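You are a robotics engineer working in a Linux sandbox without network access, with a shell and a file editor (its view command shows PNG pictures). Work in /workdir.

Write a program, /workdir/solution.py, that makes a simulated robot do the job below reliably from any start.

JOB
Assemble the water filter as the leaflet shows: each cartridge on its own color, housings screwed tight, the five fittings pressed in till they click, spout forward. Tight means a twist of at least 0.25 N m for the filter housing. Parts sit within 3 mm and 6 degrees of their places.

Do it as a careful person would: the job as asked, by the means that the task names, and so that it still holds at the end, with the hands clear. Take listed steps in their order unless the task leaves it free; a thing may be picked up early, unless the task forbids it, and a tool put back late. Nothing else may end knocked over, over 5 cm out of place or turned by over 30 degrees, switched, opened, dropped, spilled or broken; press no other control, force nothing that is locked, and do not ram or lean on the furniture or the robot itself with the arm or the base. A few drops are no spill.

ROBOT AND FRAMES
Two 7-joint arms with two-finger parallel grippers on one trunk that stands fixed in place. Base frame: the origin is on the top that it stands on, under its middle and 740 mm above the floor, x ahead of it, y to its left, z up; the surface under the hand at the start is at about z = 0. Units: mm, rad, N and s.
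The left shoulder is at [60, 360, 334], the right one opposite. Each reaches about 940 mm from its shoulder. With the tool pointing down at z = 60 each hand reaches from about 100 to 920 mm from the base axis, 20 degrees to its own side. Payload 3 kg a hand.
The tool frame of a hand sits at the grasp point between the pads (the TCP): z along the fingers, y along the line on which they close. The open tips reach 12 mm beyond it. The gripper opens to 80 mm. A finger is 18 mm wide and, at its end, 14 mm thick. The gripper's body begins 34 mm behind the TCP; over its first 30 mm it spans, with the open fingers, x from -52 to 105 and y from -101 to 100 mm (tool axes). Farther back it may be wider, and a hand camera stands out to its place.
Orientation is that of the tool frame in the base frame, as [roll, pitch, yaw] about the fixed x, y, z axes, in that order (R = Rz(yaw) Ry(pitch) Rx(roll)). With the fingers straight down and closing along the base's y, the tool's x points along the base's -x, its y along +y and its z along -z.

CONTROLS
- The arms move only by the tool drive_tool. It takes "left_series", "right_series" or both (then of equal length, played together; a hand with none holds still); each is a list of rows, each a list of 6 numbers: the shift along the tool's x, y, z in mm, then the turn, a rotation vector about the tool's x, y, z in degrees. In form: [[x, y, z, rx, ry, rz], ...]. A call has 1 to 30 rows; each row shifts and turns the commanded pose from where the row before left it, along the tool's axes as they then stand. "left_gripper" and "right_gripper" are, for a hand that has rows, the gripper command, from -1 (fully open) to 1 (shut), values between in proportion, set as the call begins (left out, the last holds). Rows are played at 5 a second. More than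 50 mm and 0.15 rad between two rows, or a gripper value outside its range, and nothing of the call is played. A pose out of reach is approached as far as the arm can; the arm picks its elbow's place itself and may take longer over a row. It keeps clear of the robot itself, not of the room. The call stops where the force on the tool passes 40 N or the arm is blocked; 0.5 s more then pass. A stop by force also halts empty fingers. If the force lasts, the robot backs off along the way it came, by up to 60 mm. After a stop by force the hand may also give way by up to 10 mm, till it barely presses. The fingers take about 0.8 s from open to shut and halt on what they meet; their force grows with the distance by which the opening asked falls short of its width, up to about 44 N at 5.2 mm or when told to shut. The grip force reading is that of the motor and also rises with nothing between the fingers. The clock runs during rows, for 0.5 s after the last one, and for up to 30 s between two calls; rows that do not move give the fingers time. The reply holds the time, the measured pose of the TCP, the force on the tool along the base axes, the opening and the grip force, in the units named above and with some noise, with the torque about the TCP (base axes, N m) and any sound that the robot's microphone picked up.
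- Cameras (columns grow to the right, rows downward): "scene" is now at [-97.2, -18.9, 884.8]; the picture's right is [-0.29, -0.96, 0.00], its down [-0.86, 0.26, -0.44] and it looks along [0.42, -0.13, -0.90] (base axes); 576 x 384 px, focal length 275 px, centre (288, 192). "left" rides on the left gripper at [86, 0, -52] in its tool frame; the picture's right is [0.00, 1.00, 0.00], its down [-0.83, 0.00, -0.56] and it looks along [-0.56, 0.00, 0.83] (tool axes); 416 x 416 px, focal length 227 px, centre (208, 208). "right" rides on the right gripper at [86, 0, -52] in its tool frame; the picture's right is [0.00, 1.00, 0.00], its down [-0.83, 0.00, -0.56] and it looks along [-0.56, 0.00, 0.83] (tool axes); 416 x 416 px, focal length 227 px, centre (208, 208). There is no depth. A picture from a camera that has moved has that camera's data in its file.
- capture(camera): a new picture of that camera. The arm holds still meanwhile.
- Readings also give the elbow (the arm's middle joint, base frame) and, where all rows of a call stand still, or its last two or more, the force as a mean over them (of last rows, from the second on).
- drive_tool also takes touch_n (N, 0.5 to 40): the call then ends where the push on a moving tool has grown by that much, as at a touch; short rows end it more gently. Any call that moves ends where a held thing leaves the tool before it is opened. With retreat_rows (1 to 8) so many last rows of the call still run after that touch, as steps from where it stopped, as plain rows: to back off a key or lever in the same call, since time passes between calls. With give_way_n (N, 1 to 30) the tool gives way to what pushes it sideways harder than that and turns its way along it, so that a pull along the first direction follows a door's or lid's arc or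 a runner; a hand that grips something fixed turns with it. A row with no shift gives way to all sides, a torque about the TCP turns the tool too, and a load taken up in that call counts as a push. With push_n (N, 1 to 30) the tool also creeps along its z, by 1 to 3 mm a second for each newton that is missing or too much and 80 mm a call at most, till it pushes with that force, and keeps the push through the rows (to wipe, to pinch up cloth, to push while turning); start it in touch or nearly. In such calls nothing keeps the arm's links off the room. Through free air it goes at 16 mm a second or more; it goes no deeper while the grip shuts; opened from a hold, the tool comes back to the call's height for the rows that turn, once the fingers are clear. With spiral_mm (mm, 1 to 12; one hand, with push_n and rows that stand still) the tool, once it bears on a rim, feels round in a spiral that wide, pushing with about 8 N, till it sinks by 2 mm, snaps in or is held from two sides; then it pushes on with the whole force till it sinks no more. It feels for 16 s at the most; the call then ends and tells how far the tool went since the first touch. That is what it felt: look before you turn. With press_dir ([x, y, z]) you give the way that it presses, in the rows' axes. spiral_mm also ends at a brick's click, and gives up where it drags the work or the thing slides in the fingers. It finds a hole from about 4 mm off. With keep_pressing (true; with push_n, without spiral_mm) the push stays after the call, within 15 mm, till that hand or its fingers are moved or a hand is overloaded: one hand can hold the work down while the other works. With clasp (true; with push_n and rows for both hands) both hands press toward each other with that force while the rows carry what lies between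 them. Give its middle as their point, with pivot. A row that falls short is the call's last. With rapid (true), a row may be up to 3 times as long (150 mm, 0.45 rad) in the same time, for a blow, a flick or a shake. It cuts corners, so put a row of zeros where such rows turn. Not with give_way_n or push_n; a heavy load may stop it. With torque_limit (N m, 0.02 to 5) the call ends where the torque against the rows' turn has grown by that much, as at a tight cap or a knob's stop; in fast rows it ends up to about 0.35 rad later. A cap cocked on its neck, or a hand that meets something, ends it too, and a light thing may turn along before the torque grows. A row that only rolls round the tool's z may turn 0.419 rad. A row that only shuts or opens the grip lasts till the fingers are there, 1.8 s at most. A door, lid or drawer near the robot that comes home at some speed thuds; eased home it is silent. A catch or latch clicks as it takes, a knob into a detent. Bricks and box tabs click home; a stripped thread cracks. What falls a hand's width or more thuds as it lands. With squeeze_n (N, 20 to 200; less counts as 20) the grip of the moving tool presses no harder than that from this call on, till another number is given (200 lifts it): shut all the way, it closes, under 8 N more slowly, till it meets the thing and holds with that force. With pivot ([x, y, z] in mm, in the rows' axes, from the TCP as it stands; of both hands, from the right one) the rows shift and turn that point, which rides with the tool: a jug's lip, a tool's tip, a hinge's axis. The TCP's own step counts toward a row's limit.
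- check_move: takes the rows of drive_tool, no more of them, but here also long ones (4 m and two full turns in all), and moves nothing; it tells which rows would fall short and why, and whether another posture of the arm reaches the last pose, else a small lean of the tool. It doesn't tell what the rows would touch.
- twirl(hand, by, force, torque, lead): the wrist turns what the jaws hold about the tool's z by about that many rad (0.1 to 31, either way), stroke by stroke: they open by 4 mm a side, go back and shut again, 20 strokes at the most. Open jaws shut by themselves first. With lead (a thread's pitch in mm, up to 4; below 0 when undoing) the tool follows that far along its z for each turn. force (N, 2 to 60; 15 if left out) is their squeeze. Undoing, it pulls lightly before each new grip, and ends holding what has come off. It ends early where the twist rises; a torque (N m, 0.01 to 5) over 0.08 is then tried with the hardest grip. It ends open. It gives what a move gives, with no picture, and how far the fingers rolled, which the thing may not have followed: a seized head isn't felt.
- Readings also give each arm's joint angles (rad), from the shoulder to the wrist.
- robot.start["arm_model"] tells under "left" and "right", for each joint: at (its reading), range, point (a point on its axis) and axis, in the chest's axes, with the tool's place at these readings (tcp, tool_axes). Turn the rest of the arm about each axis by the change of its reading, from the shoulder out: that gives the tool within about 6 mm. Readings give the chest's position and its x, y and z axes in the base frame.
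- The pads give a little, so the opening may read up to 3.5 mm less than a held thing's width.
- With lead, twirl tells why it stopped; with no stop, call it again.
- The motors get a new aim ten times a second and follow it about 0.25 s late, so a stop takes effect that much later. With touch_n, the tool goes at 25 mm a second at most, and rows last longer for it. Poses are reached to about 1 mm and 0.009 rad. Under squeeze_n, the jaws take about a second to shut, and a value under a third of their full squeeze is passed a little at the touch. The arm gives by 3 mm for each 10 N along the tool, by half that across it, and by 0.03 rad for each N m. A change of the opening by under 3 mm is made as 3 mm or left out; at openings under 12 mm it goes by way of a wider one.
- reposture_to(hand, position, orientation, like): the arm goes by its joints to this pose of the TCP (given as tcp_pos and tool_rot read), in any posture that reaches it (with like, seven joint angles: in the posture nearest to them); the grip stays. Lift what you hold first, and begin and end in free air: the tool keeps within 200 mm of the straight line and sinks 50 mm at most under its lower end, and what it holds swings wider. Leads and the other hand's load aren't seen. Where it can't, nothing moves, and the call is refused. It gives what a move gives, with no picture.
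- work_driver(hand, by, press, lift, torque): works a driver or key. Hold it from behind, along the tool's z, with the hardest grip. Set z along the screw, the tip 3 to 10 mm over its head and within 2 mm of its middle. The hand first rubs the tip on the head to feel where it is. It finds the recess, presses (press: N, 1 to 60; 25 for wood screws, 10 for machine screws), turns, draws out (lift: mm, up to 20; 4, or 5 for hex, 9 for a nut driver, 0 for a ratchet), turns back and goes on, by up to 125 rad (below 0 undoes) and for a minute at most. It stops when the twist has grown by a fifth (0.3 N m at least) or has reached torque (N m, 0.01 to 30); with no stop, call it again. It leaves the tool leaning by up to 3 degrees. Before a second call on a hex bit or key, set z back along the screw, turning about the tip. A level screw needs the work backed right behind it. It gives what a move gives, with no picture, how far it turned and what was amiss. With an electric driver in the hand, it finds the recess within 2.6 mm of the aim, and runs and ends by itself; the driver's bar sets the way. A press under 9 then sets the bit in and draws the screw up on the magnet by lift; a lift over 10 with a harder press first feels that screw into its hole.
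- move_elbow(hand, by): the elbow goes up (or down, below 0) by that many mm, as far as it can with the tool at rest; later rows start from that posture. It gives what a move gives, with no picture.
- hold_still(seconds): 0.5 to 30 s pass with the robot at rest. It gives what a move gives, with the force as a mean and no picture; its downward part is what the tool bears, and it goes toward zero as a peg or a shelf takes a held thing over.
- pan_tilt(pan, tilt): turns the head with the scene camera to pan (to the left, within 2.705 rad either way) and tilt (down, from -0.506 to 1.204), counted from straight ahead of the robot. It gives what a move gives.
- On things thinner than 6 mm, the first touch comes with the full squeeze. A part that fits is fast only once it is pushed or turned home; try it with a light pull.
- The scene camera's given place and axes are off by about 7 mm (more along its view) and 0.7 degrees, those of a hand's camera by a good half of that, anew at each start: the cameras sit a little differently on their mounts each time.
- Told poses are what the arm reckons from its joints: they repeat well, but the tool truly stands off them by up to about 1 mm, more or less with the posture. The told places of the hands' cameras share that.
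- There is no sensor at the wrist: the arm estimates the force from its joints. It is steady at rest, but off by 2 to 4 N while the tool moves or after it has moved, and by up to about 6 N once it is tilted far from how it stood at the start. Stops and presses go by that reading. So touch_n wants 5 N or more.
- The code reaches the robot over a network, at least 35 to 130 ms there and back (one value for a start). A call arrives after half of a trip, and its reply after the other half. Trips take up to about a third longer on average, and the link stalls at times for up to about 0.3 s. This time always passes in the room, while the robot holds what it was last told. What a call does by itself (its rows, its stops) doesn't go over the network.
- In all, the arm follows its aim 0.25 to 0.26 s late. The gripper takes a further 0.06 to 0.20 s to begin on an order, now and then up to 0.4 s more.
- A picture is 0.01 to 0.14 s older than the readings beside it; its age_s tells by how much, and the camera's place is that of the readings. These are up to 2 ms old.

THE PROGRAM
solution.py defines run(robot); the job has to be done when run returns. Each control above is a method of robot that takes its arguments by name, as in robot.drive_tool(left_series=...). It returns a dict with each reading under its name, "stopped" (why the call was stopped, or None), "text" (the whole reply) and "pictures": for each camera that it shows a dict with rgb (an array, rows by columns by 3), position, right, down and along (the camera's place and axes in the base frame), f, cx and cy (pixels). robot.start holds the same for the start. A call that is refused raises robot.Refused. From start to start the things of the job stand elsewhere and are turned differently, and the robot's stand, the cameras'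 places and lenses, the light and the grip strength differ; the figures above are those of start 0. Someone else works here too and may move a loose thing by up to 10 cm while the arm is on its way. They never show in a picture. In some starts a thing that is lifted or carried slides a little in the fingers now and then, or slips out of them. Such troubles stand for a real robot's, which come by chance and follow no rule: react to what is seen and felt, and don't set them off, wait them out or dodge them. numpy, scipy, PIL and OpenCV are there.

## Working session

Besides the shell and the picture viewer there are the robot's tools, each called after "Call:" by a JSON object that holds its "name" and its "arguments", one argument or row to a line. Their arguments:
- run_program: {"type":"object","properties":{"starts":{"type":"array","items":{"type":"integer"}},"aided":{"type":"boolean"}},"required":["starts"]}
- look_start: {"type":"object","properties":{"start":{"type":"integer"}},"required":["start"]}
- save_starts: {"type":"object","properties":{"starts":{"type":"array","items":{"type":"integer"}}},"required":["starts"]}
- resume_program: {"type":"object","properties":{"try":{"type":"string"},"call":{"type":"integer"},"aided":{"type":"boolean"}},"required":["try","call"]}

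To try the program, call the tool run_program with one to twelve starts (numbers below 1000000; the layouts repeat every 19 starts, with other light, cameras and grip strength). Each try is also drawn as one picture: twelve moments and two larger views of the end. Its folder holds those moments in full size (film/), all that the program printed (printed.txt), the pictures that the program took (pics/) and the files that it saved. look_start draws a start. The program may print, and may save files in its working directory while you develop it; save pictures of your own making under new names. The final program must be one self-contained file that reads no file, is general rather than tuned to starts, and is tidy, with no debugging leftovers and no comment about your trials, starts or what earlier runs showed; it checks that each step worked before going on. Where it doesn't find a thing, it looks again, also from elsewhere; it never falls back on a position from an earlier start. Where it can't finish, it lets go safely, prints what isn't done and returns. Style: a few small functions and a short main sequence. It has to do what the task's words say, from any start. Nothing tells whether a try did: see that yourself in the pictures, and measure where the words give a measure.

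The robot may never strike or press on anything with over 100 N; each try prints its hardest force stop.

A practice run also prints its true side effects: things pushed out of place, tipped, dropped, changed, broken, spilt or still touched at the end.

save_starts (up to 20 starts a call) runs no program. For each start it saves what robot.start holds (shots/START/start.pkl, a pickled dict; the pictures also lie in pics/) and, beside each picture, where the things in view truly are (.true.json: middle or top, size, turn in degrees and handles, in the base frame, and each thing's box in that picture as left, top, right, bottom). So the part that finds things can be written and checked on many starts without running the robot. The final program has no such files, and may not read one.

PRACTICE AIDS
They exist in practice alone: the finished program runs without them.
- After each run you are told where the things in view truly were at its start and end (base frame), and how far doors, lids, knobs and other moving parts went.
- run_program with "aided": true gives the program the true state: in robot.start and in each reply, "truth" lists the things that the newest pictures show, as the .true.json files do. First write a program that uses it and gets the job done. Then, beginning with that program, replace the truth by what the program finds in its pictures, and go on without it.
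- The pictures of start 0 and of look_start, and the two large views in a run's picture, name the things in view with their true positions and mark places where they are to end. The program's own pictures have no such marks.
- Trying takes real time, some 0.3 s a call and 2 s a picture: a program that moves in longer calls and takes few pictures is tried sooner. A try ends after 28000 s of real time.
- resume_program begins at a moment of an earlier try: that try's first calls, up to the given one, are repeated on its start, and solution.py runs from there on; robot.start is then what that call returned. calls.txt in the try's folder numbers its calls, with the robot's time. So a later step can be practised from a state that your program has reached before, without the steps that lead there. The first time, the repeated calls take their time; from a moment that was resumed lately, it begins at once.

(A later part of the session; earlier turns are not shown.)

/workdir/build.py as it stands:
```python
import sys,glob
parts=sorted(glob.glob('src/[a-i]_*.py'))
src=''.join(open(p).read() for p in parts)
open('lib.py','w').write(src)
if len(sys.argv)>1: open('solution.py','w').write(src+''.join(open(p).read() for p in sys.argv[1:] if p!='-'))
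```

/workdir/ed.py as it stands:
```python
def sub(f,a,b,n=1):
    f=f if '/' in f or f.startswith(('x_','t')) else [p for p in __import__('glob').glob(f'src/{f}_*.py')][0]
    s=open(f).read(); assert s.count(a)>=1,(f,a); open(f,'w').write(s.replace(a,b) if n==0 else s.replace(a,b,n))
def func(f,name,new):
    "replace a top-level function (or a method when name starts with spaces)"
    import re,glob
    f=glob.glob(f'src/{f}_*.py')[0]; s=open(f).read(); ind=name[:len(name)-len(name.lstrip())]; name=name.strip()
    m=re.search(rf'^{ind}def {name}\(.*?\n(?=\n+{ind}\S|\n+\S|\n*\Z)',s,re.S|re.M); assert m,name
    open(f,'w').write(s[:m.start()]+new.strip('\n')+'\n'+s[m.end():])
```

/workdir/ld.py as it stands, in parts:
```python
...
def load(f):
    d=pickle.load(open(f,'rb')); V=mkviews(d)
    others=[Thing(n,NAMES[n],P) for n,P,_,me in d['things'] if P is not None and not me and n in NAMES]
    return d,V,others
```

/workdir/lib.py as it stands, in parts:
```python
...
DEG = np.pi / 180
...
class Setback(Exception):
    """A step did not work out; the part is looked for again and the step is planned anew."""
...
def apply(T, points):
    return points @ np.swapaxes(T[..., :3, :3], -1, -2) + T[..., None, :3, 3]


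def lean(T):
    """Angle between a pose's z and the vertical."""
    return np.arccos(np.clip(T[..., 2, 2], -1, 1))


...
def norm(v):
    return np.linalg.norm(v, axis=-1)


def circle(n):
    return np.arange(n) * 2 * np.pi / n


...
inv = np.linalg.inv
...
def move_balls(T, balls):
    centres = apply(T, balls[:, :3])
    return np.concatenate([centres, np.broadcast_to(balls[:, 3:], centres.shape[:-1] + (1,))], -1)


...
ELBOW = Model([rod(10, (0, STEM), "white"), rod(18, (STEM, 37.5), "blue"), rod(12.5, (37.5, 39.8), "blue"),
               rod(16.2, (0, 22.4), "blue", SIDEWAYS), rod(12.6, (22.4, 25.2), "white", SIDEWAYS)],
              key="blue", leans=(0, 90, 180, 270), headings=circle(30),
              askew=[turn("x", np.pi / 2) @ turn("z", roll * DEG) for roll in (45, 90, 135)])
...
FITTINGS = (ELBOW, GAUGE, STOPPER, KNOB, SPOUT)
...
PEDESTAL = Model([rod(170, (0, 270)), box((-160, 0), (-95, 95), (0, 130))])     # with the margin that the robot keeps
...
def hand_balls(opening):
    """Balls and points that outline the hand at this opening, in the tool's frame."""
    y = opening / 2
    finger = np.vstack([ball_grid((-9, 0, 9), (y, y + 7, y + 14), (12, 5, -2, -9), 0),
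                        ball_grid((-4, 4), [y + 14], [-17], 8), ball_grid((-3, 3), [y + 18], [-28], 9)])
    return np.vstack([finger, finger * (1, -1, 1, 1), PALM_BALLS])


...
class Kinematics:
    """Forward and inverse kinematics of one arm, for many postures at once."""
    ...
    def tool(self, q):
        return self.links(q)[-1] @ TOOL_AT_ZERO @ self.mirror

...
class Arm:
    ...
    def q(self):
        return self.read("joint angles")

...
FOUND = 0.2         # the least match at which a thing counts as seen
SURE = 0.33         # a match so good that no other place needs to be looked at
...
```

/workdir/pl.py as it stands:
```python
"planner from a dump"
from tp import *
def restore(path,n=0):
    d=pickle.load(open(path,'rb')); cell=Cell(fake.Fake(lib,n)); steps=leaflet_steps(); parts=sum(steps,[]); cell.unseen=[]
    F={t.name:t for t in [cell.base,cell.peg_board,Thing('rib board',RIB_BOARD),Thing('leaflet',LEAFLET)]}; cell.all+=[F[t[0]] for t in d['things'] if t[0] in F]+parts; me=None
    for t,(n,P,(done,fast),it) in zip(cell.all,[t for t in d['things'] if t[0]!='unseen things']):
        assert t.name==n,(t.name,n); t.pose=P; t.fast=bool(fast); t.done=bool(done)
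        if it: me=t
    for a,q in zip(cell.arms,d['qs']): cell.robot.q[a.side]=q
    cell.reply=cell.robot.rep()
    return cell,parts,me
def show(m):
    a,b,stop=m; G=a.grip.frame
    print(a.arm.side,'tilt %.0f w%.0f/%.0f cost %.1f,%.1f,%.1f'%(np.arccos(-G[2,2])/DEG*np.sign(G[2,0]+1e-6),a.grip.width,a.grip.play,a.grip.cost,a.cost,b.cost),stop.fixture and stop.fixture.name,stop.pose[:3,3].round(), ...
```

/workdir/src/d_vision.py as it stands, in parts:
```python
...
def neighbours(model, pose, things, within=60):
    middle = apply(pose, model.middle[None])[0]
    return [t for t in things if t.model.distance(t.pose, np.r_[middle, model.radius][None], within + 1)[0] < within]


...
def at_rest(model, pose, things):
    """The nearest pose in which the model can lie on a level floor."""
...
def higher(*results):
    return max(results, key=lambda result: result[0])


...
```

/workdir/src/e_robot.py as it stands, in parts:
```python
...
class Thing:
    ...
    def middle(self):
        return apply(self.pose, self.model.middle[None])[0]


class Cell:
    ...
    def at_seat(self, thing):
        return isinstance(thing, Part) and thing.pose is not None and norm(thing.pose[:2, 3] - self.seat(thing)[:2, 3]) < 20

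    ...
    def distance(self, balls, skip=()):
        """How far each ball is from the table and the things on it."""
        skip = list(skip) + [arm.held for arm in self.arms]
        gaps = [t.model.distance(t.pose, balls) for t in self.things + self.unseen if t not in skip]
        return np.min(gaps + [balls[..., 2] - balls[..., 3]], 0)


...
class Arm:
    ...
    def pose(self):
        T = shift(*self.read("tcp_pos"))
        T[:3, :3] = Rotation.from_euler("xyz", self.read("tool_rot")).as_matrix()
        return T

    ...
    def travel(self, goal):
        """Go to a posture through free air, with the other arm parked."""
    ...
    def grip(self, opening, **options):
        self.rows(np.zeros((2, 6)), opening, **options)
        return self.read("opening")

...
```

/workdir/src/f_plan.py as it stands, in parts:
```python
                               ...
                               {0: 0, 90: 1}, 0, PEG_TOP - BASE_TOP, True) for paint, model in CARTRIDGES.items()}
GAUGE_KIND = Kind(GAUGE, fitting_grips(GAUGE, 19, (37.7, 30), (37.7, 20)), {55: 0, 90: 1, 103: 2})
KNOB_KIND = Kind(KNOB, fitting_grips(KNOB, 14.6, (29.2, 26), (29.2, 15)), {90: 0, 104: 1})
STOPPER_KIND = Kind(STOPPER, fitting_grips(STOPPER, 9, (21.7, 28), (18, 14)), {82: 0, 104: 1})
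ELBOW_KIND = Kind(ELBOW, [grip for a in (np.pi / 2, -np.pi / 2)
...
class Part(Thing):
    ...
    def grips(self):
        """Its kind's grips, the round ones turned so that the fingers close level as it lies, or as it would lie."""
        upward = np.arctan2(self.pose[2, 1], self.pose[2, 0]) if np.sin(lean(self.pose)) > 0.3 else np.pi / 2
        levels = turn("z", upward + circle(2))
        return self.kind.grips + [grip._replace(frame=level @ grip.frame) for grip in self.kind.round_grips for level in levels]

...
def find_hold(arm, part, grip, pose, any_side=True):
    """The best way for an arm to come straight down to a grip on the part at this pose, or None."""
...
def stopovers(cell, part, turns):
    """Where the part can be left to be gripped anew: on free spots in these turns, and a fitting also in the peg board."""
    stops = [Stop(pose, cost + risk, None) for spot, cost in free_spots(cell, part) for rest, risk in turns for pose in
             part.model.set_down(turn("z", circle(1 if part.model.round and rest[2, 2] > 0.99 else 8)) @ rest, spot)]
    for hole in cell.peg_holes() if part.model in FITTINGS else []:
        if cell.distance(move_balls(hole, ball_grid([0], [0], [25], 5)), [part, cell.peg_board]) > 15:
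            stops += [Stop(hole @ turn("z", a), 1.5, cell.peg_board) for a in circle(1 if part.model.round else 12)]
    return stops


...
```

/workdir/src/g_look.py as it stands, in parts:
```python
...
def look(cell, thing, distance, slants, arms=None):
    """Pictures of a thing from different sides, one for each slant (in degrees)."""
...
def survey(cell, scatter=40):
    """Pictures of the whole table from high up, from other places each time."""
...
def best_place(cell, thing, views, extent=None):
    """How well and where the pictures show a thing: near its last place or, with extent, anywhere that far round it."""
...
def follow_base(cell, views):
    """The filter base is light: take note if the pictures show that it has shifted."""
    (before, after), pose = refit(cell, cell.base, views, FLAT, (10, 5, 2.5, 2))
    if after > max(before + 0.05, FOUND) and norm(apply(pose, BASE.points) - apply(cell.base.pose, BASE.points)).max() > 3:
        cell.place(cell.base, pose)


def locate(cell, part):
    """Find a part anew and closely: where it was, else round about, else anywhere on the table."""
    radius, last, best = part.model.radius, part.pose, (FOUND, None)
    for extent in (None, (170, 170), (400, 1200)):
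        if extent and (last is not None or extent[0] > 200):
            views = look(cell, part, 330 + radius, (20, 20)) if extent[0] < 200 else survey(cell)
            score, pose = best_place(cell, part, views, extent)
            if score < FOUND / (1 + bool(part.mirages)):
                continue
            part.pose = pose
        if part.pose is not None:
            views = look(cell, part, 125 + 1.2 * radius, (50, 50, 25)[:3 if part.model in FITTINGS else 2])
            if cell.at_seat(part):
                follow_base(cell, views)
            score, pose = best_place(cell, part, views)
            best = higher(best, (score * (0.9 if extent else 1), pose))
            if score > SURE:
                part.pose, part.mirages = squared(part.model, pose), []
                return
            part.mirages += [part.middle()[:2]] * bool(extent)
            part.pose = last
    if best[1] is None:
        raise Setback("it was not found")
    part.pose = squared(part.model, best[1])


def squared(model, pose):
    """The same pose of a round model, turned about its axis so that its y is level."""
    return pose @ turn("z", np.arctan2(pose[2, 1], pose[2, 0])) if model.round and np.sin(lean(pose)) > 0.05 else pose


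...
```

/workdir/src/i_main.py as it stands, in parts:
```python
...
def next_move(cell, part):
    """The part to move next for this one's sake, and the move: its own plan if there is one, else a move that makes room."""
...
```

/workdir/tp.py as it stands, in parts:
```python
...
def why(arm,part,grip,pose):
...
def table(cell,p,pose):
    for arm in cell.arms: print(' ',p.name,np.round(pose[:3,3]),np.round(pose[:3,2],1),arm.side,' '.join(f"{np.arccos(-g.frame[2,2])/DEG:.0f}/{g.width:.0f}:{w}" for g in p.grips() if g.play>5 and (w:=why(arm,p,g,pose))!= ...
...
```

```bash
cd /workdir; grep -h "^4 " v/tp_out.txt v/tp.txt | cut -c1-400; grep -h "^0 \|^13 \|^12 \|^6 \|^1 " v/tp_out.txt | cut -c1-400; ls -d runs/*start4 runs/*start23 runs/*start42 runs/*start61 runs/*start80; grep -n "gauge\|SETBACK" runs/031_start80/out.txt | cut -c1-200 | tail -30
```

```text
4 151s  rin:r0(0,3)[5s] rin:r0(0,3)[5s] rin:l0(2,3)[5s] car:r15 car:r0 car:l45>0>l15 hou:r45>0>r0 hou:l75>0>l0 hou:r45>0>r0 elb:l90!(3,1)>90>l60>H>r32[route 4s] gau:l149!>180>[35s]l135>103>r60(0,3)[route 5s] sto:r45(3,3)[route 10s] kno:l32[5s] spo:l0
4 140s  rin:r0(0,3) rin:r0(0,3) rin:l15 car:r15 car:r0 car:l60>0>l30 hou:r45>0>r0 hou:l75>0>[route 6s]l0 hou:r45>0>r0[route 5s] elb:l90!(3,0)>90>[5s]r60>H>r32 gau:l149!>180>[27s]l135>103>r60 sto:r45(3,1)[route 8s] kno:l32 spo:l0
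0 177s  rin:r0(0,4)[5s] rin:r15!(0,3) rin:l0(2,3)[5s] car:r15 car:l0 car:l30 hou:r70>0>r0 hou:r110>90>[route 10s]r55>0>l0 hou:r45>0>l0 elb:X gau:r20[route 11s] sto:r97!>109>[9s][route 25s]r45(0,5)[route 4s] kno:r60>H>[route 7s]l10[5s] elb:X elb:X FAIL spo:r45>H>l0
1 132s  rin:l35!(0,3) rin:l0(1,4)[route 5s] rin:r15![5s] car:l30 car:r0 car:l30 hou:r75>0>[route 5s]r0 hou:r55>0>r0 hou:r45>0>r0 elb:{spo}l0>H>[7s]l75>90>[route 12s]l60>H>[route 8s]r10(1,3) gau:r32[5s] sto:l60!>82>l45(0,4)[route 6s] kno:r32 spo:l0
6 165s  rin:r0(1,3)[5s] rin:r35!(0,3) rin:l0(1,3) ASIDE housing:l70>90> car:r30 car:r15 car:l45>0>r30 hou:l45>0>r0 hou:l110>90>l70>0>r0(3,0) hou:l55>0>[route 9s]l0 elb:{spo}l0>H>[8s]l65!>90>r45>H>r10(2,3) gau:l105!>90>[10s]l60(0,4) sto:l90!>82>l45(0,4)[route 5s] kno:l45(0,3)[route 7s][route 15s] spo:l15
12 121s  rin:r35!(1,3) rin:l15!(1,3) rin:l0(1,3) car:l30 car:l90>90>l45>0>l30 car:l15 hou:r90>90>r45>0>r0 hou:l130>90>l70>0>r0 hou:r55>0>r0 elb:l90!>93>l60>H>r10(1,3)[route 6s] gau:r45[6s] sto:l93!>100>[8s]l70!>82>l60(1,4) kno:r32[5s] spo:l15
13 129s  rin:r0(0,3) rin:r0(0,3)[5s] rin:l0(2,3) car:l30 car:r0 car:l15 hou:l70>0>r0 hou:l70>0>r0 hou:r55>0>r0 elb:{spo}l0>H>l110>90>r45>H>r45[route 5s] gau:l45[route 4s] sto:l111!>82>[6s][route 5s]l45(0,4)[route 5s][route 5s] kno:l32 spo:l0
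runs/009_start4
runs/012_start4
runs/017_start23
runs/026_start42
runs/027_start61
runs/031_start80
14: #46 survey pressure gauge 0.79 [ 157. -167.   17.] lean 180 
50:  #176 SETBACK it slipped out of the fingers
63: #212 survey pressure gauge 0.80 [ 156. -167.   17.] lean 180 
143:  #559 SETBACK it slipped out of the fingers
149: #582 survey pressure gauge 0.81 [ 156. -167.   17.] lean 180 
157:  #600 SETBACK the fingers did not close on it
162: #618 survey pressure gauge 0.74 [ 156. -166.   17.] lean 180 
170:  #632 SETBACK the filter housing is not where it was
175: #649 survey pressure gauge 0.81 [ 157. -167.   17.] lean 180 
183:  #664 SETBACK the filter housing is not where it was
188: #682 survey pressure gauge 0.80 [ 157. -167.   17.] lean 180 
196:  #696 SETBACK the filter housing is not where it was
201: #715 survey pressure gauge 0.79 [ 157. -167.   17.] lean 180 
209:  #733 SETBACK the fingers did not close on it
214: #752 survey pressure gauge 0.77 [ 157. -167.   17.] lean 180 
219:  #752 SETBACK a step of the leaflet could not be finished
221:Not done: filter housing, inlet elbow, pressure gauge, flush stopper, tap knob, filter spout
```

```bash
cd /workdir && for d in runs/017_start23 runs/026_start42 runs/027_start61; do echo $d; grep -n "MOVE pressure\|SETBACK" $d/out.txt | cut -c1-200 | tail -12; tail -2 $d/out.txt; done; ls runs/027_start61/p*.pkl | tr '\n' ' '
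```

```text
runs/017_start23
75:  #172 SETBACK it slipped out of the fingers
120:  #278 SETBACK the hand could not be lifted
143:  #324 SETBACK the hand could not be lifted
170:  #395 SETBACK the hand could not be lifted
255:  #749 SETBACK it slipped out of the fingers
266:#778 t1653 MOVE pressure gauge: left tilt -149 w38/10 cost 0.8,0.7,0.0 rise 44,44 -> None [450. 398.  44.] lean 180
272:#811 t1733 MOVE pressure gauge: right tilt -135 w38/10 cost 0.8,0.0,0.0 rise 44,44 -> None [ 500. -449.   26.] lean 103
278:#849 t1806 MOVE pressure gauge: right tilt -20 w38/10 cost 0.2,0.0,0.1 rise 44,44 -> filter base [261. 100.  41.] lean 0
285:  #871 SETBACK the hand could not be lifted
301:  #928 SETBACK it did not go in
343:  #1120 SETBACK the hand could not be lifted
380:  #1308 SETBACK the hand could not be lifted
The water filter is assembled.
END t2696 real 3247 cpu 520
runs/026_start42
143:#605 t1271 MOVE pressure gauge: left tilt -149 w38/10 cost 0.8,0.8,0.0 rise 44,44 -> None [440. 399.  44.] lean 180
148:#635 t1347 MOVE pressure gauge: right tilt -135 w38/10 cost 0.8,0.0,1.0 rise 44,44 -> None [ 500. -448.   26.] lean 103
150:  #645 SETBACK the pressure gauge is not where it was
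177:#776 t1608 MOVE pressure gauge: left tilt -135 w38/10 cost 0.8,0.0,1.0 rise 44,44 -> None [452. 411.  36.] lean 103
182:#805 t1654 MOVE pressure gauge: right tilt -20 w38/10 cost 0.2,0.3,1.0 rise 44,44 -> filter base [257. 100.  41.] lean 0
The water filter is assembled.
END t1802 real 2825 cpu 298
runs/027_start61
147:  #528 SETBACK it slipped out of the fingers
195:  #702 SETBACK the hand met something on its way down
206:#733 t1459 MOVE pressure gauge: left tilt -149 w38/5 cost 2.8,1.7,0.0 rise 44,44 -> None [440. 401.  44.] lean 180
211:#767 t1542 MOVE pressure gauge: left tilt -135 w38/10 cost 0.8,0.0,1.0 rise 44,44 -> None [452. 413.  36.] lean 103
216:#796 t1589 MOVE pressure gauge: right tilt -10 w38/10 cost 0.1,0.6,0.8 rise 44,44 -> filter base [260. 103.  41.] lean 0
The water filter is assembled.
END t2216 real 3138 cpu 372
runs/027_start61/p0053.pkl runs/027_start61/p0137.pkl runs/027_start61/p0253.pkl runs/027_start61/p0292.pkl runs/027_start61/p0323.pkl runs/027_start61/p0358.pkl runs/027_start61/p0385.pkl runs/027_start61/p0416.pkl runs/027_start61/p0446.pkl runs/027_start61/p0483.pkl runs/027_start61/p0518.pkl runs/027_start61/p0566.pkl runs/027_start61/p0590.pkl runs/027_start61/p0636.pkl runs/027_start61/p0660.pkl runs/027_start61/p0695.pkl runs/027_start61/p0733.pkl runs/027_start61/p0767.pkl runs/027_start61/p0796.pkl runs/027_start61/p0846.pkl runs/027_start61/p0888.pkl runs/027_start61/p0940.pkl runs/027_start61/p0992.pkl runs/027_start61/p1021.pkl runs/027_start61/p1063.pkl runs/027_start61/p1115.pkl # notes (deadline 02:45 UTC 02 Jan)
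```

```bash
cd /workdir && export OMP_NUM_THREADS=1 && cat > t4.py <<'EOF'
from pl import *
for f in ('runs/027_start61/p0695.pkl','runs/027_start61/p0733.pkl','runs/026_start42/p0605.pkl'):
    cell,parts,me=restore(f,4); t=time.time(); print(f,me.name,me.pose[:3,3].round(1),'%.0f'%(lean(me.pose)/DEG))
    p,m=next_move(cell,me); print(p.name,'%.0fs'%(time.time()-t)); show(m); print(m[0].q.round(2),m[0].rise,m[0].tool[:3,3].round(),m[0].tool[:3,2].round(2))
    arm=m[0].arm; cell.robot.op[arm.side]=m[0].grip.width+m[0].grip.play; cell.reply=cell.robot.rep()
    try: t=time.time(); arm.travel(m[0].q); print('way ok %.0f'%(time.time()-t))
    except Setback as e: print(e)
d=pickle.load(open('v/noway4_162.pkl','rb')); k=Kinematics(d['side']); T=k.tool(d['goal']); print(d['side'],d['goal'].round(2),T[:3,3].round(),T[:3,2].round(2),[(n,P[:3,3].round()) for n,P in d['things'] if 'gauge' in n])
EOF
python3 t4.py
```

```text
runs/027_start61/p0695.pkl inlet elbow [ 160.3 -192.9    9. ] 90
inlet elbow 2s
left tilt -90 w18/10 cost 2.8,2.6,0.7 None [458. 380.  19.] lean 90 hd 45
[ 1.16  0.54  0.22  2.12 -0.24  0.5  -0.1 ] 44 [ 159. -202.   14.] [-0.  0. -1.]
way ok 1
runs/027_start61/p0733.pkl pressure gauge [ 157.3 -166.8   34.5] 180Traceback (most recent call last):
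  File "/workdir/t4.py", line 4, in <module>
    p,m=next_move(cell,me); print(p.name,'%.0fs'%(time.time()-t)); show(m); print(m[0].q.round(2),m[0].rise,m[0].tool[:3,3].round(),m[0].tool[:3,2].round(2))
        ~~~~~~~~~^^^^^^^^^
  File "/workdir/lib.py", line 1724, in next_move
    locate(cell, other)
    ~~~~~~^^^^^^^^^^^^^
  File "/workdir/lib.py", line 1392, in locate
    views = look(cell, part, 125 + 1.2 * radius, (50, 50, 25)[:3 if part.model in FITTINGS else 2])
  File "/workdir/lib.py", line 1333, in look
    views.append(take_picture(choices))
                 ~~~~~~~~~~~~^^^^^^^^^
  File "/workdir/lib.py", line 1316, in take_picture
    return arm.capture()
           ~~~~~~~~~~~^^
  File "/workdir/lib.py", line 1018, in capture
    return View(self.cell.robot.capture(camera=self.side)["pictures"][self.side], self)
  File "/workdir/lib.py", line 469, in __init__
    self.told = shift(*picture["position"])
                       ~~~~~~~^^^^^^^^^^^^
TypeError: 'NoneType' object is not subscriptable
```

```bash
cd /workdir && export OMP_NUM_THREADS=1 && cat > t4.py <<'EOF'
from pl import *
for f in ('runs/027_start61/p0733.pkl','runs/026_start42/p0605.pkl'):
    cell,parts,me=restore(f,4); t=time.time(); print(f,me.name,me.pose[:3,3].round(1),'%.0f'%(lean(me.pose)/DEG))
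    print([(t.name,t.middle().round()) for t in neighbours(me.model,me.pose,cell.things,130) if t is not me])
    table(cell,me,me.pose)
    for arm in cell.arms:
        for g in me.grips():
            h=find_hold(arm,me,g,me.pose)
            if h: print(arm.side,'%.0f %.0f/%.0f'%(np.arccos(-g.frame[2,2])/DEG,g.width,g.play),'%.1f'%h.cost,h.rise,h.q.round(2),h.tool[:3,2].round(2))
d=pickle.load(open('v/noway4_162.pkl','rb')); k=Kinematics(d['side']); T=k.tool(d['goal']); print(d['side'],d['goal'].round(2),T[:3,3].round(),T[:3,2].round(2),[(n,P[:3,3].round()) for n,P in d['things'] if 'gauge' in n])
EOF
python3 t4.py
```

```text
runs/027_start61/p0733.pkl pressure gauge [ 157.3 -166.8   34.5] 180
[('pole', array([-46.,   0., 500.])), ('pedestal', array([  22., -360.,  135.])), ('filter base', array([304.,  51.,  32.])), ('peg board', array([ 354., -255.,   13.])), ('inlet elbow', array([ 150., -212.,    9.]))]
  pressure gauge [ 157. -167.   34.] [-0. -0. -1.] left 149/38:link-18 135/38:link2 149/38:link-18
  pressure gauge [ 157. -167.   34.] [-0. -0. -1.] right 149/38:ik 135/38:link-1 149/38:ik
left 149 38/5 1.7 44 [ 1.41  0.45 -0.06  2.26  1.31  0.51  0.88] [-0.39 -0.34 -0.86]
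right 149 38/5 3.9 44 [-0.84  1.26  1.31  2.82 -1.2   1.41  1.11] [-0.39 -0.34 -0.86]
runs/026_start42/p0605.pkl pressure gauge [ 157.3 -167.2   34.5] 180
[('pole', array([-46.,   0., 500.])), ('pedestal', array([  22., -360.,  135.])), ('filter base', array([303.,  49.,  32.])), ('peg board', array([ 355., -257.,   13.]))]
  pressure gauge [ 157. -167.   34.] [-0.  0. -1.] left 149/38:OK0.9 135/38:rise 149/38:rise
  pressure gauge [ 157. -167.   34.] [-0.  0. -1.] right 149/38:OK3.2 135/38:rise 149/38:rise
left 149 38/10 0.9 44 [ 1.35  0.46 -0.02  2.25  1.21  0.54  0.87] [-0.42 -0.3  -0.86]
left 149 38/5 0.9 44 [ 1.35  0.46 -0.02  2.25  1.21  0.54  0.87] [-0.42 -0.3  -0.86]
right 149 38/10 3.2 44 [-0.87  1.23  1.31  2.83 -1.18  1.35  1.15] [-0.42 -0.3  -0.86]
right 149 38/5 3.2 44 [-0.87  1.23  1.31  2.83 -1.18  1.35  1.15] [-0.42 -0.3  -0.86]
left [ 2.73  1.16 -1.11  2.21  0.89  0.61  1.07] [ 158. -167.   62.] [ 0.51  0.   -0.86] [('pressure gauge', array([ 158., -167.,   35.]))]
```

```bash
cd /workdir && export OMP_NUM_THREADS=1 && python3 - <<'EOF'
from ed import *
sub('f','{55: 0, 90: 1, 103: 2})','{55: 0, 90: 1, 103: 2, 180: 0})')
sub('f','{90: 0, 104: 1})','{90: 0, 104: 1, 180: 0})')
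sub('f','{82: 0, 104: 1})','{82: 0, 104: 1, 180: 1})')
sub('f','circle(1 if part.model.round and rest[2, 2] > 0.99 else 8)','circle(1 if part.model.round and abs(rest[2, 2]) > 0.99 else 8)')
EOF
python3 build.py; for s in 69 70 77; do grep -n "MOVE \(flush\|inlet\)\|SETBACK\|REFUSED" runs/031_start$s/out.txt | cut -c1-170 | tail -22; echo; done
```

```text
123:#531 t1096 MOVE inlet elbow: right tilt -62 w32/6 cost 11.7,0.4,0.0 rise 44,44 -> None [ 540. -265.    8.] lean 87
126:  #546 SETBACK it slipped out of the fingers
145:#628 t1271 MOVE flush stopper: left tilt 90 w32/5 cost 4.0,5.6,0.6 rise 44,44 -> None [451. 511.  17.] lean 82
146:  #632 reposture_to REFUSED it found no way there; nothing moved
148:  #637 SETBACK the hand met something on its way down
159:  #678 SETBACK the tap knob is not where it was
171:#732 t1474 MOVE inlet elbow: left tilt 90 w40/10 cost 2.0,3.2,0.7 rise 44,44 -> None [436. 519.  18.] lean 87
176:#762 t1526 MOVE inlet elbow: left tilt 90 w40/10 cost 2.0,0.0,0.0 rise 44,44 -> None [432. 519.  19.] lean 90
181:#785 t1564 MOVE inlet elbow: left tilt 90 w40/10 cost 2.0,0.0,0.0 rise 44,44 -> None [432. 519.  19.] lean 90
186:#808 t1601 MOVE inlet elbow: left tilt 90 w40/10 cost 2.0,0.0,0.0 rise 44,44 -> None [432. 519.  19.] lean 90
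191:#831 t1640 MOVE inlet elbow: left tilt 90 w40/10 cost 2.0,0.0,0.0 rise 44,44 -> None [432. 519.  19.] lean 90
196:#855 t1678 MOVE inlet elbow: left tilt 90 w40/10 cost 2.0,0.0,0.1 rise 44,44 -> None [460. 508.  19.] lean 90
201:#888 t1731 MOVE inlet elbow: left tilt 90 w40/10 cost 2.0,0.0,0.0 rise 44,44 -> None [460. 508.  19.] lean 90
206:#914 t1772 MOVE flush stopper: left tilt 90 w32/5 cost 4.0,9.0,0.9 rise 44,44 -> None [340. 544.  17.] lean 82
207:  #918 reposture_to REFUSED it found no way there; nothing moved
209:  #923 SETBACK the hand met something on its way down
227:#1006 t1949 MOVE inlet elbow: left tilt 90 w40/10 cost 2.0,0.0,0.0 rise 44,44 -> None [460. 508.  19.] lean 90
232:#1029 t1985 MOVE inlet elbow: left tilt 60 w34/10 cost 0.5,1.5,0.3 rise 44,92 -> peg board [316. -82.  14.] lean 0
239:#1067 t2057 MOVE inlet elbow: right tilt -10 w34/10 cost 0.1,1.0,2.9 rise 68,44 -> filter base [258. 257.  41.] lean 0
248:#1114 t2144 MOVE flush stopper: left tilt -95 w35/6 cost 12.0,2.0,0.1 rise 92,44 -> None [443. 484.  27.] lean 102
253:#1146 t2204 MOVE flush stopper: left tilt 60 w22/10 cost 0.5,0.6,3.7 rise 44,44 -> filter base [259. 145.  41.] lean 0

124:#498 t1112 MOVE inlet elbow: left tilt -110 w34/10 cost 0.8,0.9,1.1 rise 44,44 -> None [ 462. -291.   19.] lean 90
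129:#529 t1167 MOVE inlet elbow: right tilt -45 w34/10 cost 0.4,0.0,2.4 rise 44,44 -> peg board [ 319. -341.   14.] lean 0
132:  #554 SETBACK the peg board is not where it was
154:#667 t1423 MOVE flush stopper: left tilt 110 w18/10 cost 2.8,11.9,0.1 rise 92,44 -> None [461. 408.  17.] lean 82
155:  #673 reposture_to REFUSED it found no way there; nothing moved
157:  #678 SETBACK the hand met something on its way down
175:#758 t1602 MOVE inlet elbow: right tilt 60 w34/10 cost 0.5,0.9,0.0 rise 44,44 -> peg board [ 319. -341.   14.] lean 0
182:#798 t1677 MOVE inlet elbow: right tilt 32 w34/10 cost 0.3,1.4,0.0 rise 44,44 -> filter base [265. 156.  41.] lean 0
192:#858 t1796 MOVE flush stopper: left tilt -99 w35/6 cost 9.5,2.8,0.9 rise 44,44 -> None [459. 407.  17.] lean 82
193:  #863 reposture_to REFUSED it found no way there; nothing moved
195:  #868 SETBACK the hand met something on its way down
202:#902 t1877 MOVE flush stopper: left tilt 110 w18/10 cost 2.8,14.6,0.1 rise 92,44 -> None [461. 407.  17.] lean 82
203:  #908 reposture_to REFUSED it found no way there; nothing moved
205:  #913 SETBACK the hand met something on its way down
212:#948 t1965 MOVE flush stopper: left tilt -111 w23/6 cost 10.8,1.4,0.9 rise 80,44 -> None [459. 410.  17.] lean 82
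215:  #972 SETBACK it slipped out of the fingers
222:#1007 t2077 MOVE flush stopper: left tilt -45 w22/5 cost 2.4,0.2,4.6 rise 44,44 -> filter base [261.  44.  41.] lean 0

84:  #333 SETBACK it slipped out of the fingers
154:  #600 SETBACK it did not go in
178:#683 t1398 MOVE inlet elbow: right tilt 90 w34/10 cost 0.8,10.6,0.6 rise 44,44 -> None [ 530. -257.    9.] lean 90
180:  #696 SETBACK the hand met something on its way down
199:#783 t1585 MOVE flush stopper: right tilt 130 w18/10 cost 2.8,0.8,0.0 rise 44,44 -> None [ 566. -249.    7.] lean 82
204:#814 t1634 MOVE flush stopper: right tilt 60 w22/10 cost 0.5,0.6,1.8 rise 44,44 -> filter base [256. 139.  41.] lean 0
222:#906 t1794 MOVE inlet elbow: right tilt 90 w34/10 cost 0.8,12.5,0.6 rise 44,44 -> None [ 530. -257.    9.] lean 90
224:  #920 SETBACK the hand met something on its way down
238:#987 t1934 MOVE inlet elbow: left tilt -75 w34/10 cost 0.7,0.3,0.0 rise 44,44 -> None [ 410. -168.   19.] lean 90
243:#1017 t1988 MOVE inlet elbow: left tilt 60 w34/10 cost 0.5,1.0,0.0 rise 44,44 -> peg board [ 318. -239.   14.] lean 0
249:  #1036 SETBACK it did not go in
258:#1074 t2088 MOVE inlet elbow: right tilt -45 w34/10 cost 0.4,0.0,2.6 rise 44,44 -> peg board [ 317. -239.   14.] lean 0
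265:#1106 t2144 MOVE inlet elbow: right tilt -10 w34/10 cost 0.1,1.5,2.9 rise 44,44 -> filter base [263. 254.  41.] lean 0
```

```bash
cd /workdir && sed -n '168,236p' runs/031_start69/out.txt | grep -v survey | cut -c1-210
```

```text
 #732 see inlet elbow 0.59 at [178. -47.  15.] lean 87 hd -19 err [ 0.8 -0.1  0.2] tilt 90 yaw 254 
#732 t1474 MOVE inlet elbow: left tilt 90 w40/10 cost 2.0,3.2,0.7 rise 44,44 -> None [436. 519.  18.] lean 87
 #736 refit inlet elbow 0.38>0.50 by [-1.4  0.7  0. ] 0.0deg; at [176. -46.  15.] lean 87 hd -19 err [-0.6  0.5  0.2] tilt 90 yaw 254
  #751 t1510 drive l [445.7 502.7  28.3] F [ 0. -0. -0.] op 40.2 stopped in row 8: touch
  #751 lowered 6.8 [0.3 0.2]
 #762 see inlet elbow 0.61 at [429. 493.  20.] lean 92 hd -151 err [0.5 0.4 0.7] tilt 90 yaw 120 
#762 t1526 MOVE inlet elbow: left tilt 90 w40/10 cost 2.0,0.0,0.0 rise 44,44 -> None [432. 519.  19.] lean 90
 #765 refit inlet elbow 0.52>0.57 by [0.5 0.1 0. ] 0.0deg; at [429. 494.  20.] lean 92 hd -151 err [1.  0.5 0.7] tilt 90 yaw 120
  #775 t1547 drive l [446.5 506.1  28.5] F [1. 0. 0.] op 40.2 stopped in row 7: touch
  #775 lowered 8.8 [0.3 0.4]
 #785 see inlet elbow 0.62 at [439. 499.  20.] lean 91 hd -135 err [1.2 0.5 0.7] tilt 90 yaw 137 
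#785 t1564 MOVE inlet elbow: left tilt 90 w40/10 cost 2.0,0.0,0.0 rise 44,44 -> None [432. 519.  19.] lean 90
 #788 refit inlet elbow 0.46>0.50 by [0.3 0.2 0. ] 0.0deg; at [440. 499.  20.] lean 91 hd -135 err [1.5 0.8 0.7] tilt 90 yaw 137
  #798 t1584 drive l [446.3 505.4  28.3] F [ 2. -0. -0.] op 40.2 stopped in row 6: touch
  #798 lowered 8.4 [ 0.3 -0.1]
 #808 see inlet elbow 0.62 at [439. 497.  20.] lean 91 hd -135 err [1.  0.4 0.7] tilt 90 yaw 136 
#808 t1601 MOVE inlet elbow: left tilt 90 w40/10 cost 2.0,0.0,0.0 rise 44,44 -> None [432. 519.  19.] lean 90
 #811 refit inlet elbow 0.69>0.72 by [0.1 0.3 0. ] 0.0deg; at [439. 498.  20.] lean 91 hd -135 err [1.1 0.7 0.7] tilt 90 yaw 136
  #821 t1622 drive l [445.5 504.9  29. ] F [3. 0. 0.] op 40.2 stopped in row 7: touch
  #821 lowered 8.4 [-0.2 -0.2]
 #831 see inlet elbow 0.61 at [439. 497.  20.] lean 91 hd -134 err [0.9 0.5 0.6] tilt 90 yaw 137 
#831 t1640 MOVE inlet elbow: left tilt 90 w40/10 cost 2.0,0.0,0.0 rise 44,44 -> None [432. 519.  19.] lean 90
 #835 refit inlet elbow 0.71>0.72 by [-0.2  0.1  0. ] 0.0deg; at [439. 498.  20.] lean 91 hd -134 err [0.7 0.5 0.6] tilt 90 yaw 137
  #845 t1664 drive l [446.4 506.   28.1] F [0. 0. 0.] op 40.2 stopped in row 6: touch
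  #845 lowered 8.4 [-0.1 -0. ]
 #855 see inlet elbow 0.58 at [439. 499.  20.] lean 92 hd -135 err [1.1 0.6 0.6] tilt 90 yaw 136 
#855 t1678 MOVE inlet elbow: left tilt 90 w40/10 cost 2.0,0.0,0.1 rise 44,44 -> None [460. 508.  19.] lean 90
 #860 refit inlet elbow 0.71>0.69 by [-0.6  0.   0. ] 0.0deg; at [439. 499.  20.] lean 92 hd -135 err [0.5 0.6 0.6] tilt 90 yaw 136
  #876 t1712 drive l [447.  493.6  29.3] F [ 1. -1. -0.] op 40.2 stopped in row 7: touch
  #876 lowered 8.1 [0.5 0.6]
 #888 see inlet elbow 0.62 at [440. 501.  20.] lean 91 hd 138 err [ 0.7 -0.1  0.5] tilt 90 yaw 48 
#888 t1731 MOVE inlet elbow: left tilt 90 w40/10 cost 2.0,0.0,0.0 rise 44,44 -> None [460. 508.  19.] lean 90
 #891 refit inlet elbow 0.55>0.59 by [ 0.5 -0.1  0. ] 0.0deg; at [440. 501.  20.] lean 91 hd 138 err [ 1.1 -0.2  0.5] tilt 90 yaw 48
  #901 t1750 drive l [445.9 492.8  29.4] F [ 0. -1.  1.] op 40.0 stopped in row 6: touch
  #901 lowered 8.3 [-0.6 -0.2]
 #914 see flush stopper 0.75 at [ 186. -285.   13.] lean 100 err [ 0.6 -0.1  0.5] tilt 99 
#914 t1772 MOVE flush stopper: left tilt 90 w32/5 cost 4.0,9.0,0.9 rise 44,44 -> None [340. 544.  17.] lean 82
  #918 reposture_to REFUSED it found no way there; nothing moved
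 #921 refit flush stopper 0.46>0.82 by [-1.4 -1.   0. ] 0.0deg; at [ 184. -286.   13.] lean 100 err [-0.7 -1.1  0.5] tilt 99
  #923 SETBACK the hand met something on its way down
flush stopper: the hand met something on its way down
 #952 see tap knob 0.49 at [ 420. -260.   25.] lean 90 err [-1.9 -0.7 -0.4] tilt 90 
#952 t1846 MOVE tap knob: right tilt -45 w29/10 cost 0.4,0.0,2.7 rise 44,44 -> filter base [259.  93.  41.] lean 0
 #956 refit tap knob 0.47>0.57 by [ 0.8 -0.1  0. ] 0.0deg; at [ 421. -260.   25.] lean 90 err [-1.1 -0.8 -0.4] tilt 90
 #972 refit filter base 0.31>0.34 by [-0.5  0.8  0. ] 0.3deg; at [302. 150.  32.] lean 0 hd 1 err [-1.6  0.5 -0.5] tilt 0 yaw 0
  #975 t1887 drive r [258.6  92.5  67.4] F [3. 1. 1.] op 28.3 stopped in row 13: touch
  #975 lowered 5.2 [0.2 0.7]
  #976 t1889 drive22 r [259.   92.4  65.9] F [ 4. -3. 22.] op 28.3 heard: snap
 #992 refit filter base 0.39>0.44 by [-0.8 -0.6  0. ] 0.0deg; at [302. 149.  32.] lean 0 hd 0 err [-2.  -0.9 -0.5] tilt 0 yaw 0
 #992 see tap knob 0.69 at [258.  93.  57.] lean 0 err [-1.7 -1.2 -0.4] tilt 0 
 #1006 see inlet elbow 0.64 at [439. 500.  19.] lean 91 hd 136 err [0.7 0.2 0.5] tilt 90 yaw 46 
#1006 t1949 MOVE inlet elbow: left tilt 90 w40/10 cost 2.0,0.0,0.0 rise 44,44 -> None [460. 508.  19.] lean 90
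 #1009 refit inlet elbow 0.65>0.64 by [ 0.1 -0.1  0. ] 0.0deg; at [439. 500.  19.] lean 91 hd 136 err [0.8 0.1 0.5] tilt 90 yaw 46
  #1019 t1969 drive l [446.4 493.4  29. ] F [0. 0. 1.] op 40.2 stopped in row 6: touch
  #1019 lowered 8.2 [ 0.2 -0.1]
 #1029 see inlet elbow 0.57 at [440. 501.  19.] lean 90 hd 134 err [ 1.8  0.9 -0. ] tilt 90 yaw 45 
#1029 t1985 MOVE inlet elbow: left tilt 60 w34/10 cost 0.5,1.5,0.3 rise 44,92 -> peg board [316. -82.  14.] lean 0
 #1035 refit inlet elbow 0.34>0.45 by [1.8 0.7 0. ] 0.0deg; at [442. 502.  19.] lean 90 hd 134 err [ 3.5  1.6 -0. ] tilt 90 yaw 45
 #1048 refit peg board 0.24>0.33 by [ 1.8 -1.5  0. ] 0.2deg; at [ 355. -158.   13.] lean 0 hd 2 err [-0.6 -2.4 -0.2] tilt 0 yaw 2
  #1051 t2025 drive l [325.3 -75.6  54.6] F [ 1.  0. -0.] op 33.4 stopped in row 7: touch
  #1051 lowered 13.0 [ 0.6 -0.3]
```

```bash
cd /workdir && export OMP_NUM_THREADS=1 && cat > t69.py <<'EOF'
from pl import *
for f in ('p0762','p0785','p0808','p0888','p1006','p1029'):
    cell,parts,me=restore(f'runs/031_start69/{f}.pkl',12); P=me.pose; R=at_rest(me.model,P,cell.things)
    print(f,P[:3,3].round(1),'up in part',P[2,:3].round(3),'rest',R[:3,3].round(1),R[2,:3].round(3),'board',[(inv(t.pose)@P)[:3,3].round() for t in cell.things if 'rib' in t.name])
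    for pose in (P,R):
        print('   ',' '.join('%.0f:%s'%(np.arccos(-g.frame[2,2])/DEG,why(cell.arms[0],me,g,pose)) for g in me.grips() if g.play>5 and g.upright and g.width>30 and why(cell.arms[0],me,g,pose)!='-'))
EOF
python3 t69.py
```

```text
p0762 [426.  514.7  21.2] up in part [-0.09 -0.99 -0.04] rest [426.1 514.7  19. ] [ 0. -1. -0.] board [array([113.,  42.,  21.])]
    75:board-1 60:board-1 45:board-1 60:board-1 75:board-1
    75:OK0.0 60:OK0.0 45:OK0.0 60:OK1.6 75:OK0.9
p0785 [430.7 518.2  20.7] up in part [-0.09 -1.   -0.02] rest [430.7 518.3  19. ] [ 0. -1. -0.] board [array([118.,  46.,  21.])]
    75:board-1 60:board-1 45:board-1 60:board-1 75:board-1
    75:OK0.0 60:OK0.0 45:OK0.3 60:OK1.7 75:OK0.9
p0808 [430.7 517.2  20.8] up in part [-0.1  -0.99 -0.02] rest [430.7 517.2  19. ] [-0. -1. -0.] board [array([118.,  45.,  21.])]
    75:board-1 60:board-1 45:board-1 60:board-1 75:board-1
    75:OK0.0 60:OK0.0 45:OK0.3 60:OK1.7 75:OK0.9
p0888 [459.  510.1  20.6] up in part [-0.08 -1.   -0.02] rest [459.1 510.1  19. ] [-0. -1. -0.] board [array([147.,  38.,  21.])]
    75:board-1 60:board-1 45:board-0 60:board-1 75:board-1
    75:OK0.1 60:OK0.0 45:OK0.4 60:OK2.0 75:OK0.5
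p1006 [458.4 508.9  20.5] up in part [-0.08 -1.   -0.02] rest [458.4 508.8  19. ] [-0. -1. -0.] board [array([146.,  37.,  20.])]
    75:board-1 60:board-0 45:board-0 60:board-0 75:board-1
    75:OK0.1 60:OK0.0 45:OK0.5 60:OK1.5 75:OK0.5
p1029 [459.7 508.9  19. ] up in part [-0. -1. -0.] rest [459.7 508.9  19. ] [-0. -1. -0.] board [array([147.,  37.,  19.])]
    75:OK0.1 60:OK0.0 45:OK0.8 60:OK1.5 75:OK0.5
    75:OK0.1 60:OK0.0 45:OK0.8 60:OK1.5 75:OK0.5
```

```bash
cd /workdir && export OMP_NUM_THREADS=1 && python3 - <<'EOF'
from ed import *
sub('g','part.pose, part.mirages = squared(part.model, pose), []','part.pose, part.mirages = squared(part.model, levelled(cell, part.model, pose)), []')
func('g','locate','''
def locate(cell, part):
    """Find a part anew and closely: where it was, else round about, else anywhere on the table."""
    radius, last, best = part.model.radius, part.pose, (FOUND, None)
    for extent in (None, (170, 170), (400, 1200)):
        if extent and (last is not None or extent[0] > 200):
            views = look(cell, part, 330 + radius, (20, 20)) if extent[0] < 200 else survey(cell)
            score, pose = best_place(cell, part, views, extent)
            if score < FOUND / (1 + bool(part.mirages)):
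                continue
            part.pose = pose
        if part.pose is not None:
            views = look(cell, part, 125 + 1.2 * radius, (50, 50, 25)[:3 if part.model in FITTINGS else 2])
            if cell.at_seat(part):
                follow_base(cell, views)
            score, pose = best_place(cell, part, views)
            if score > SURE:
                best, part.mirages = (score, pose), []
                break
            best = higher(best, (score * (0.9 if extent else 1), pose))
            part.mirages += [part.middle()[:2]] * bool(extent)
            part.pose = last
    if best[1] is None:
        raise Setback("it was not found")
    part.pose = squared(part.model, levelled(part.model, best[1], cell.things))
''')
sub('g','''def squared(model, pose):''','''def levelled(model, pose, things):
    """The pose of a lying model put down level, if it nearly is."""
    level = at_rest(model, pose, things)
    nearly = norm(apply(level, model.points) - apply(pose, model.points)).max() < 4
    return level if nearly and np.sin(lean(pose)) > 0.5 else pose


def squared(model, pose):''')
EOF
python3 build.py; cat > t69.py <<'EOF'
from pl import *
for f in ('p0762','p0785','p0808','p0888','p1006'):
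    cell,parts,me=restore(f'runs/031_start69/{f}.pkl',12); P=me.pose; R=at_rest(me.model,P,cell.things); print('%.1f'%norm(apply(R,ELBOW.points)-apply(P,ELBOW.points)).max(),end=' ')
print()
lib.locate=lambda c,p:None
for f,n in (('031_start69/p0628',12),('031_start69/p0914',12),('031_start70/p0667',13),('031_start70/p0858',13),('031_start77/p0683',1),('031_start77/p0906',1),('027_start61/p0733',4)):
    cell,parts,me=restore(f'runs/{f}.pkl',n); print(f,me.name,me.middle().round())
    for k in range(3):
        t=time.time(); p,m=next_move(cell,me); h=m[0]; hand=hand_balls(h.grip.width+h.grip.play)
        gap=min(PEDESTAL.distance(x.pose,move_balls(h.tool,hand)).min() for x in cell.pedestals)
        print('  ',p.name,'%.0fs'%(time.time()-t),'axis gap %.0f'%(gap+85),end=' '); show(m); p.tried+=[h.tool]*2
        if gap>17: break
EOF
python3 t69.py
```

```text
2.7 2.3 2.5 2.1 1.9 
031_start69/p0628 flush stopper [ 185. -286.   14.]
   flush stopper 2s axis gap 99 right tilt 90 w32/10 cost 2.0,12.7,0.6 None [ 506. -211.   17.] lean 82 hd -90
   flush stopper 5s axis gap 106 left tilt -94 w35/6 cost 12.0,4.8,0.1 None [443. 484.  27.] lean 101 hd 101
031_start69/p0914 flush stopper [ 186. -285.   13.]
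   flush stopper 2s axis gap 100 right tilt 90 w32/5 cost 4.0,10.6,0.6 None [441. -99.  17.] lean 82 hd -45
   flush stopper 5s axis gap 107 right tilt -94 w35/6 cost 12.0,3.0,0.0 None [ 563. -266.   16.] lean 100 hd 101
031_start70/p0667 flush stopper [ 150. -247.   10.]
   flush stopper 1s axis gap 86 left tilt 110 w18/10 cost 2.8,21.9,0.1 None [461. 408.  17.] lean 82 hd -45
   flush stopper 4s axis gap 110 left tilt -109 w28/6 cost 11.3,1.0,0.7 None [459. 409.  17.] lean 82 hd 55
031_start70/p0858 flush stopper [ 149. -247.   10.]
   flush stopper 4s axis gap 110 left tilt -109 w27/6 cost 11.2,1.0,0.7 None [459. 407.  17.] lean 82 hd 55
031_start77/p0683 inlet elbow [ 219. -293.   19.]
   inlet elbow 2s axis gap 96 right tilt 90 w34/10 cost 0.8,20.6,0.6 None [ 530. -257.    9.] lean 90 hd -45
   filter spout 2s axis gap 125 left tilt 0 w9/10 cost 0.0,0.0,0.0 peg board [319. -80.  14.] lean 0 hd -150
031_start77/p0906 inlet elbow [ 219. -293.   19.]
   inlet elbow 2s axis gap 96 right tilt 90 w34/10 cost 0.8,19.5,0.1 None [ 410. -127.   19.] lean 90 hd -45
   filter spout 3s axis gap 125 left tilt 0 w9/10 cost 0.0,0.0,0.0 peg board [319. -80.  14.] lean 0 hd -150
027_start61/p0733 pressure gauge [ 157. -167.   17.]
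   pressure gauge 2s axis gap 125 left tilt -149 w38/5 cost 2.8,1.7,0.0 None [440. 401.  44.] lean 180 hd 0
```

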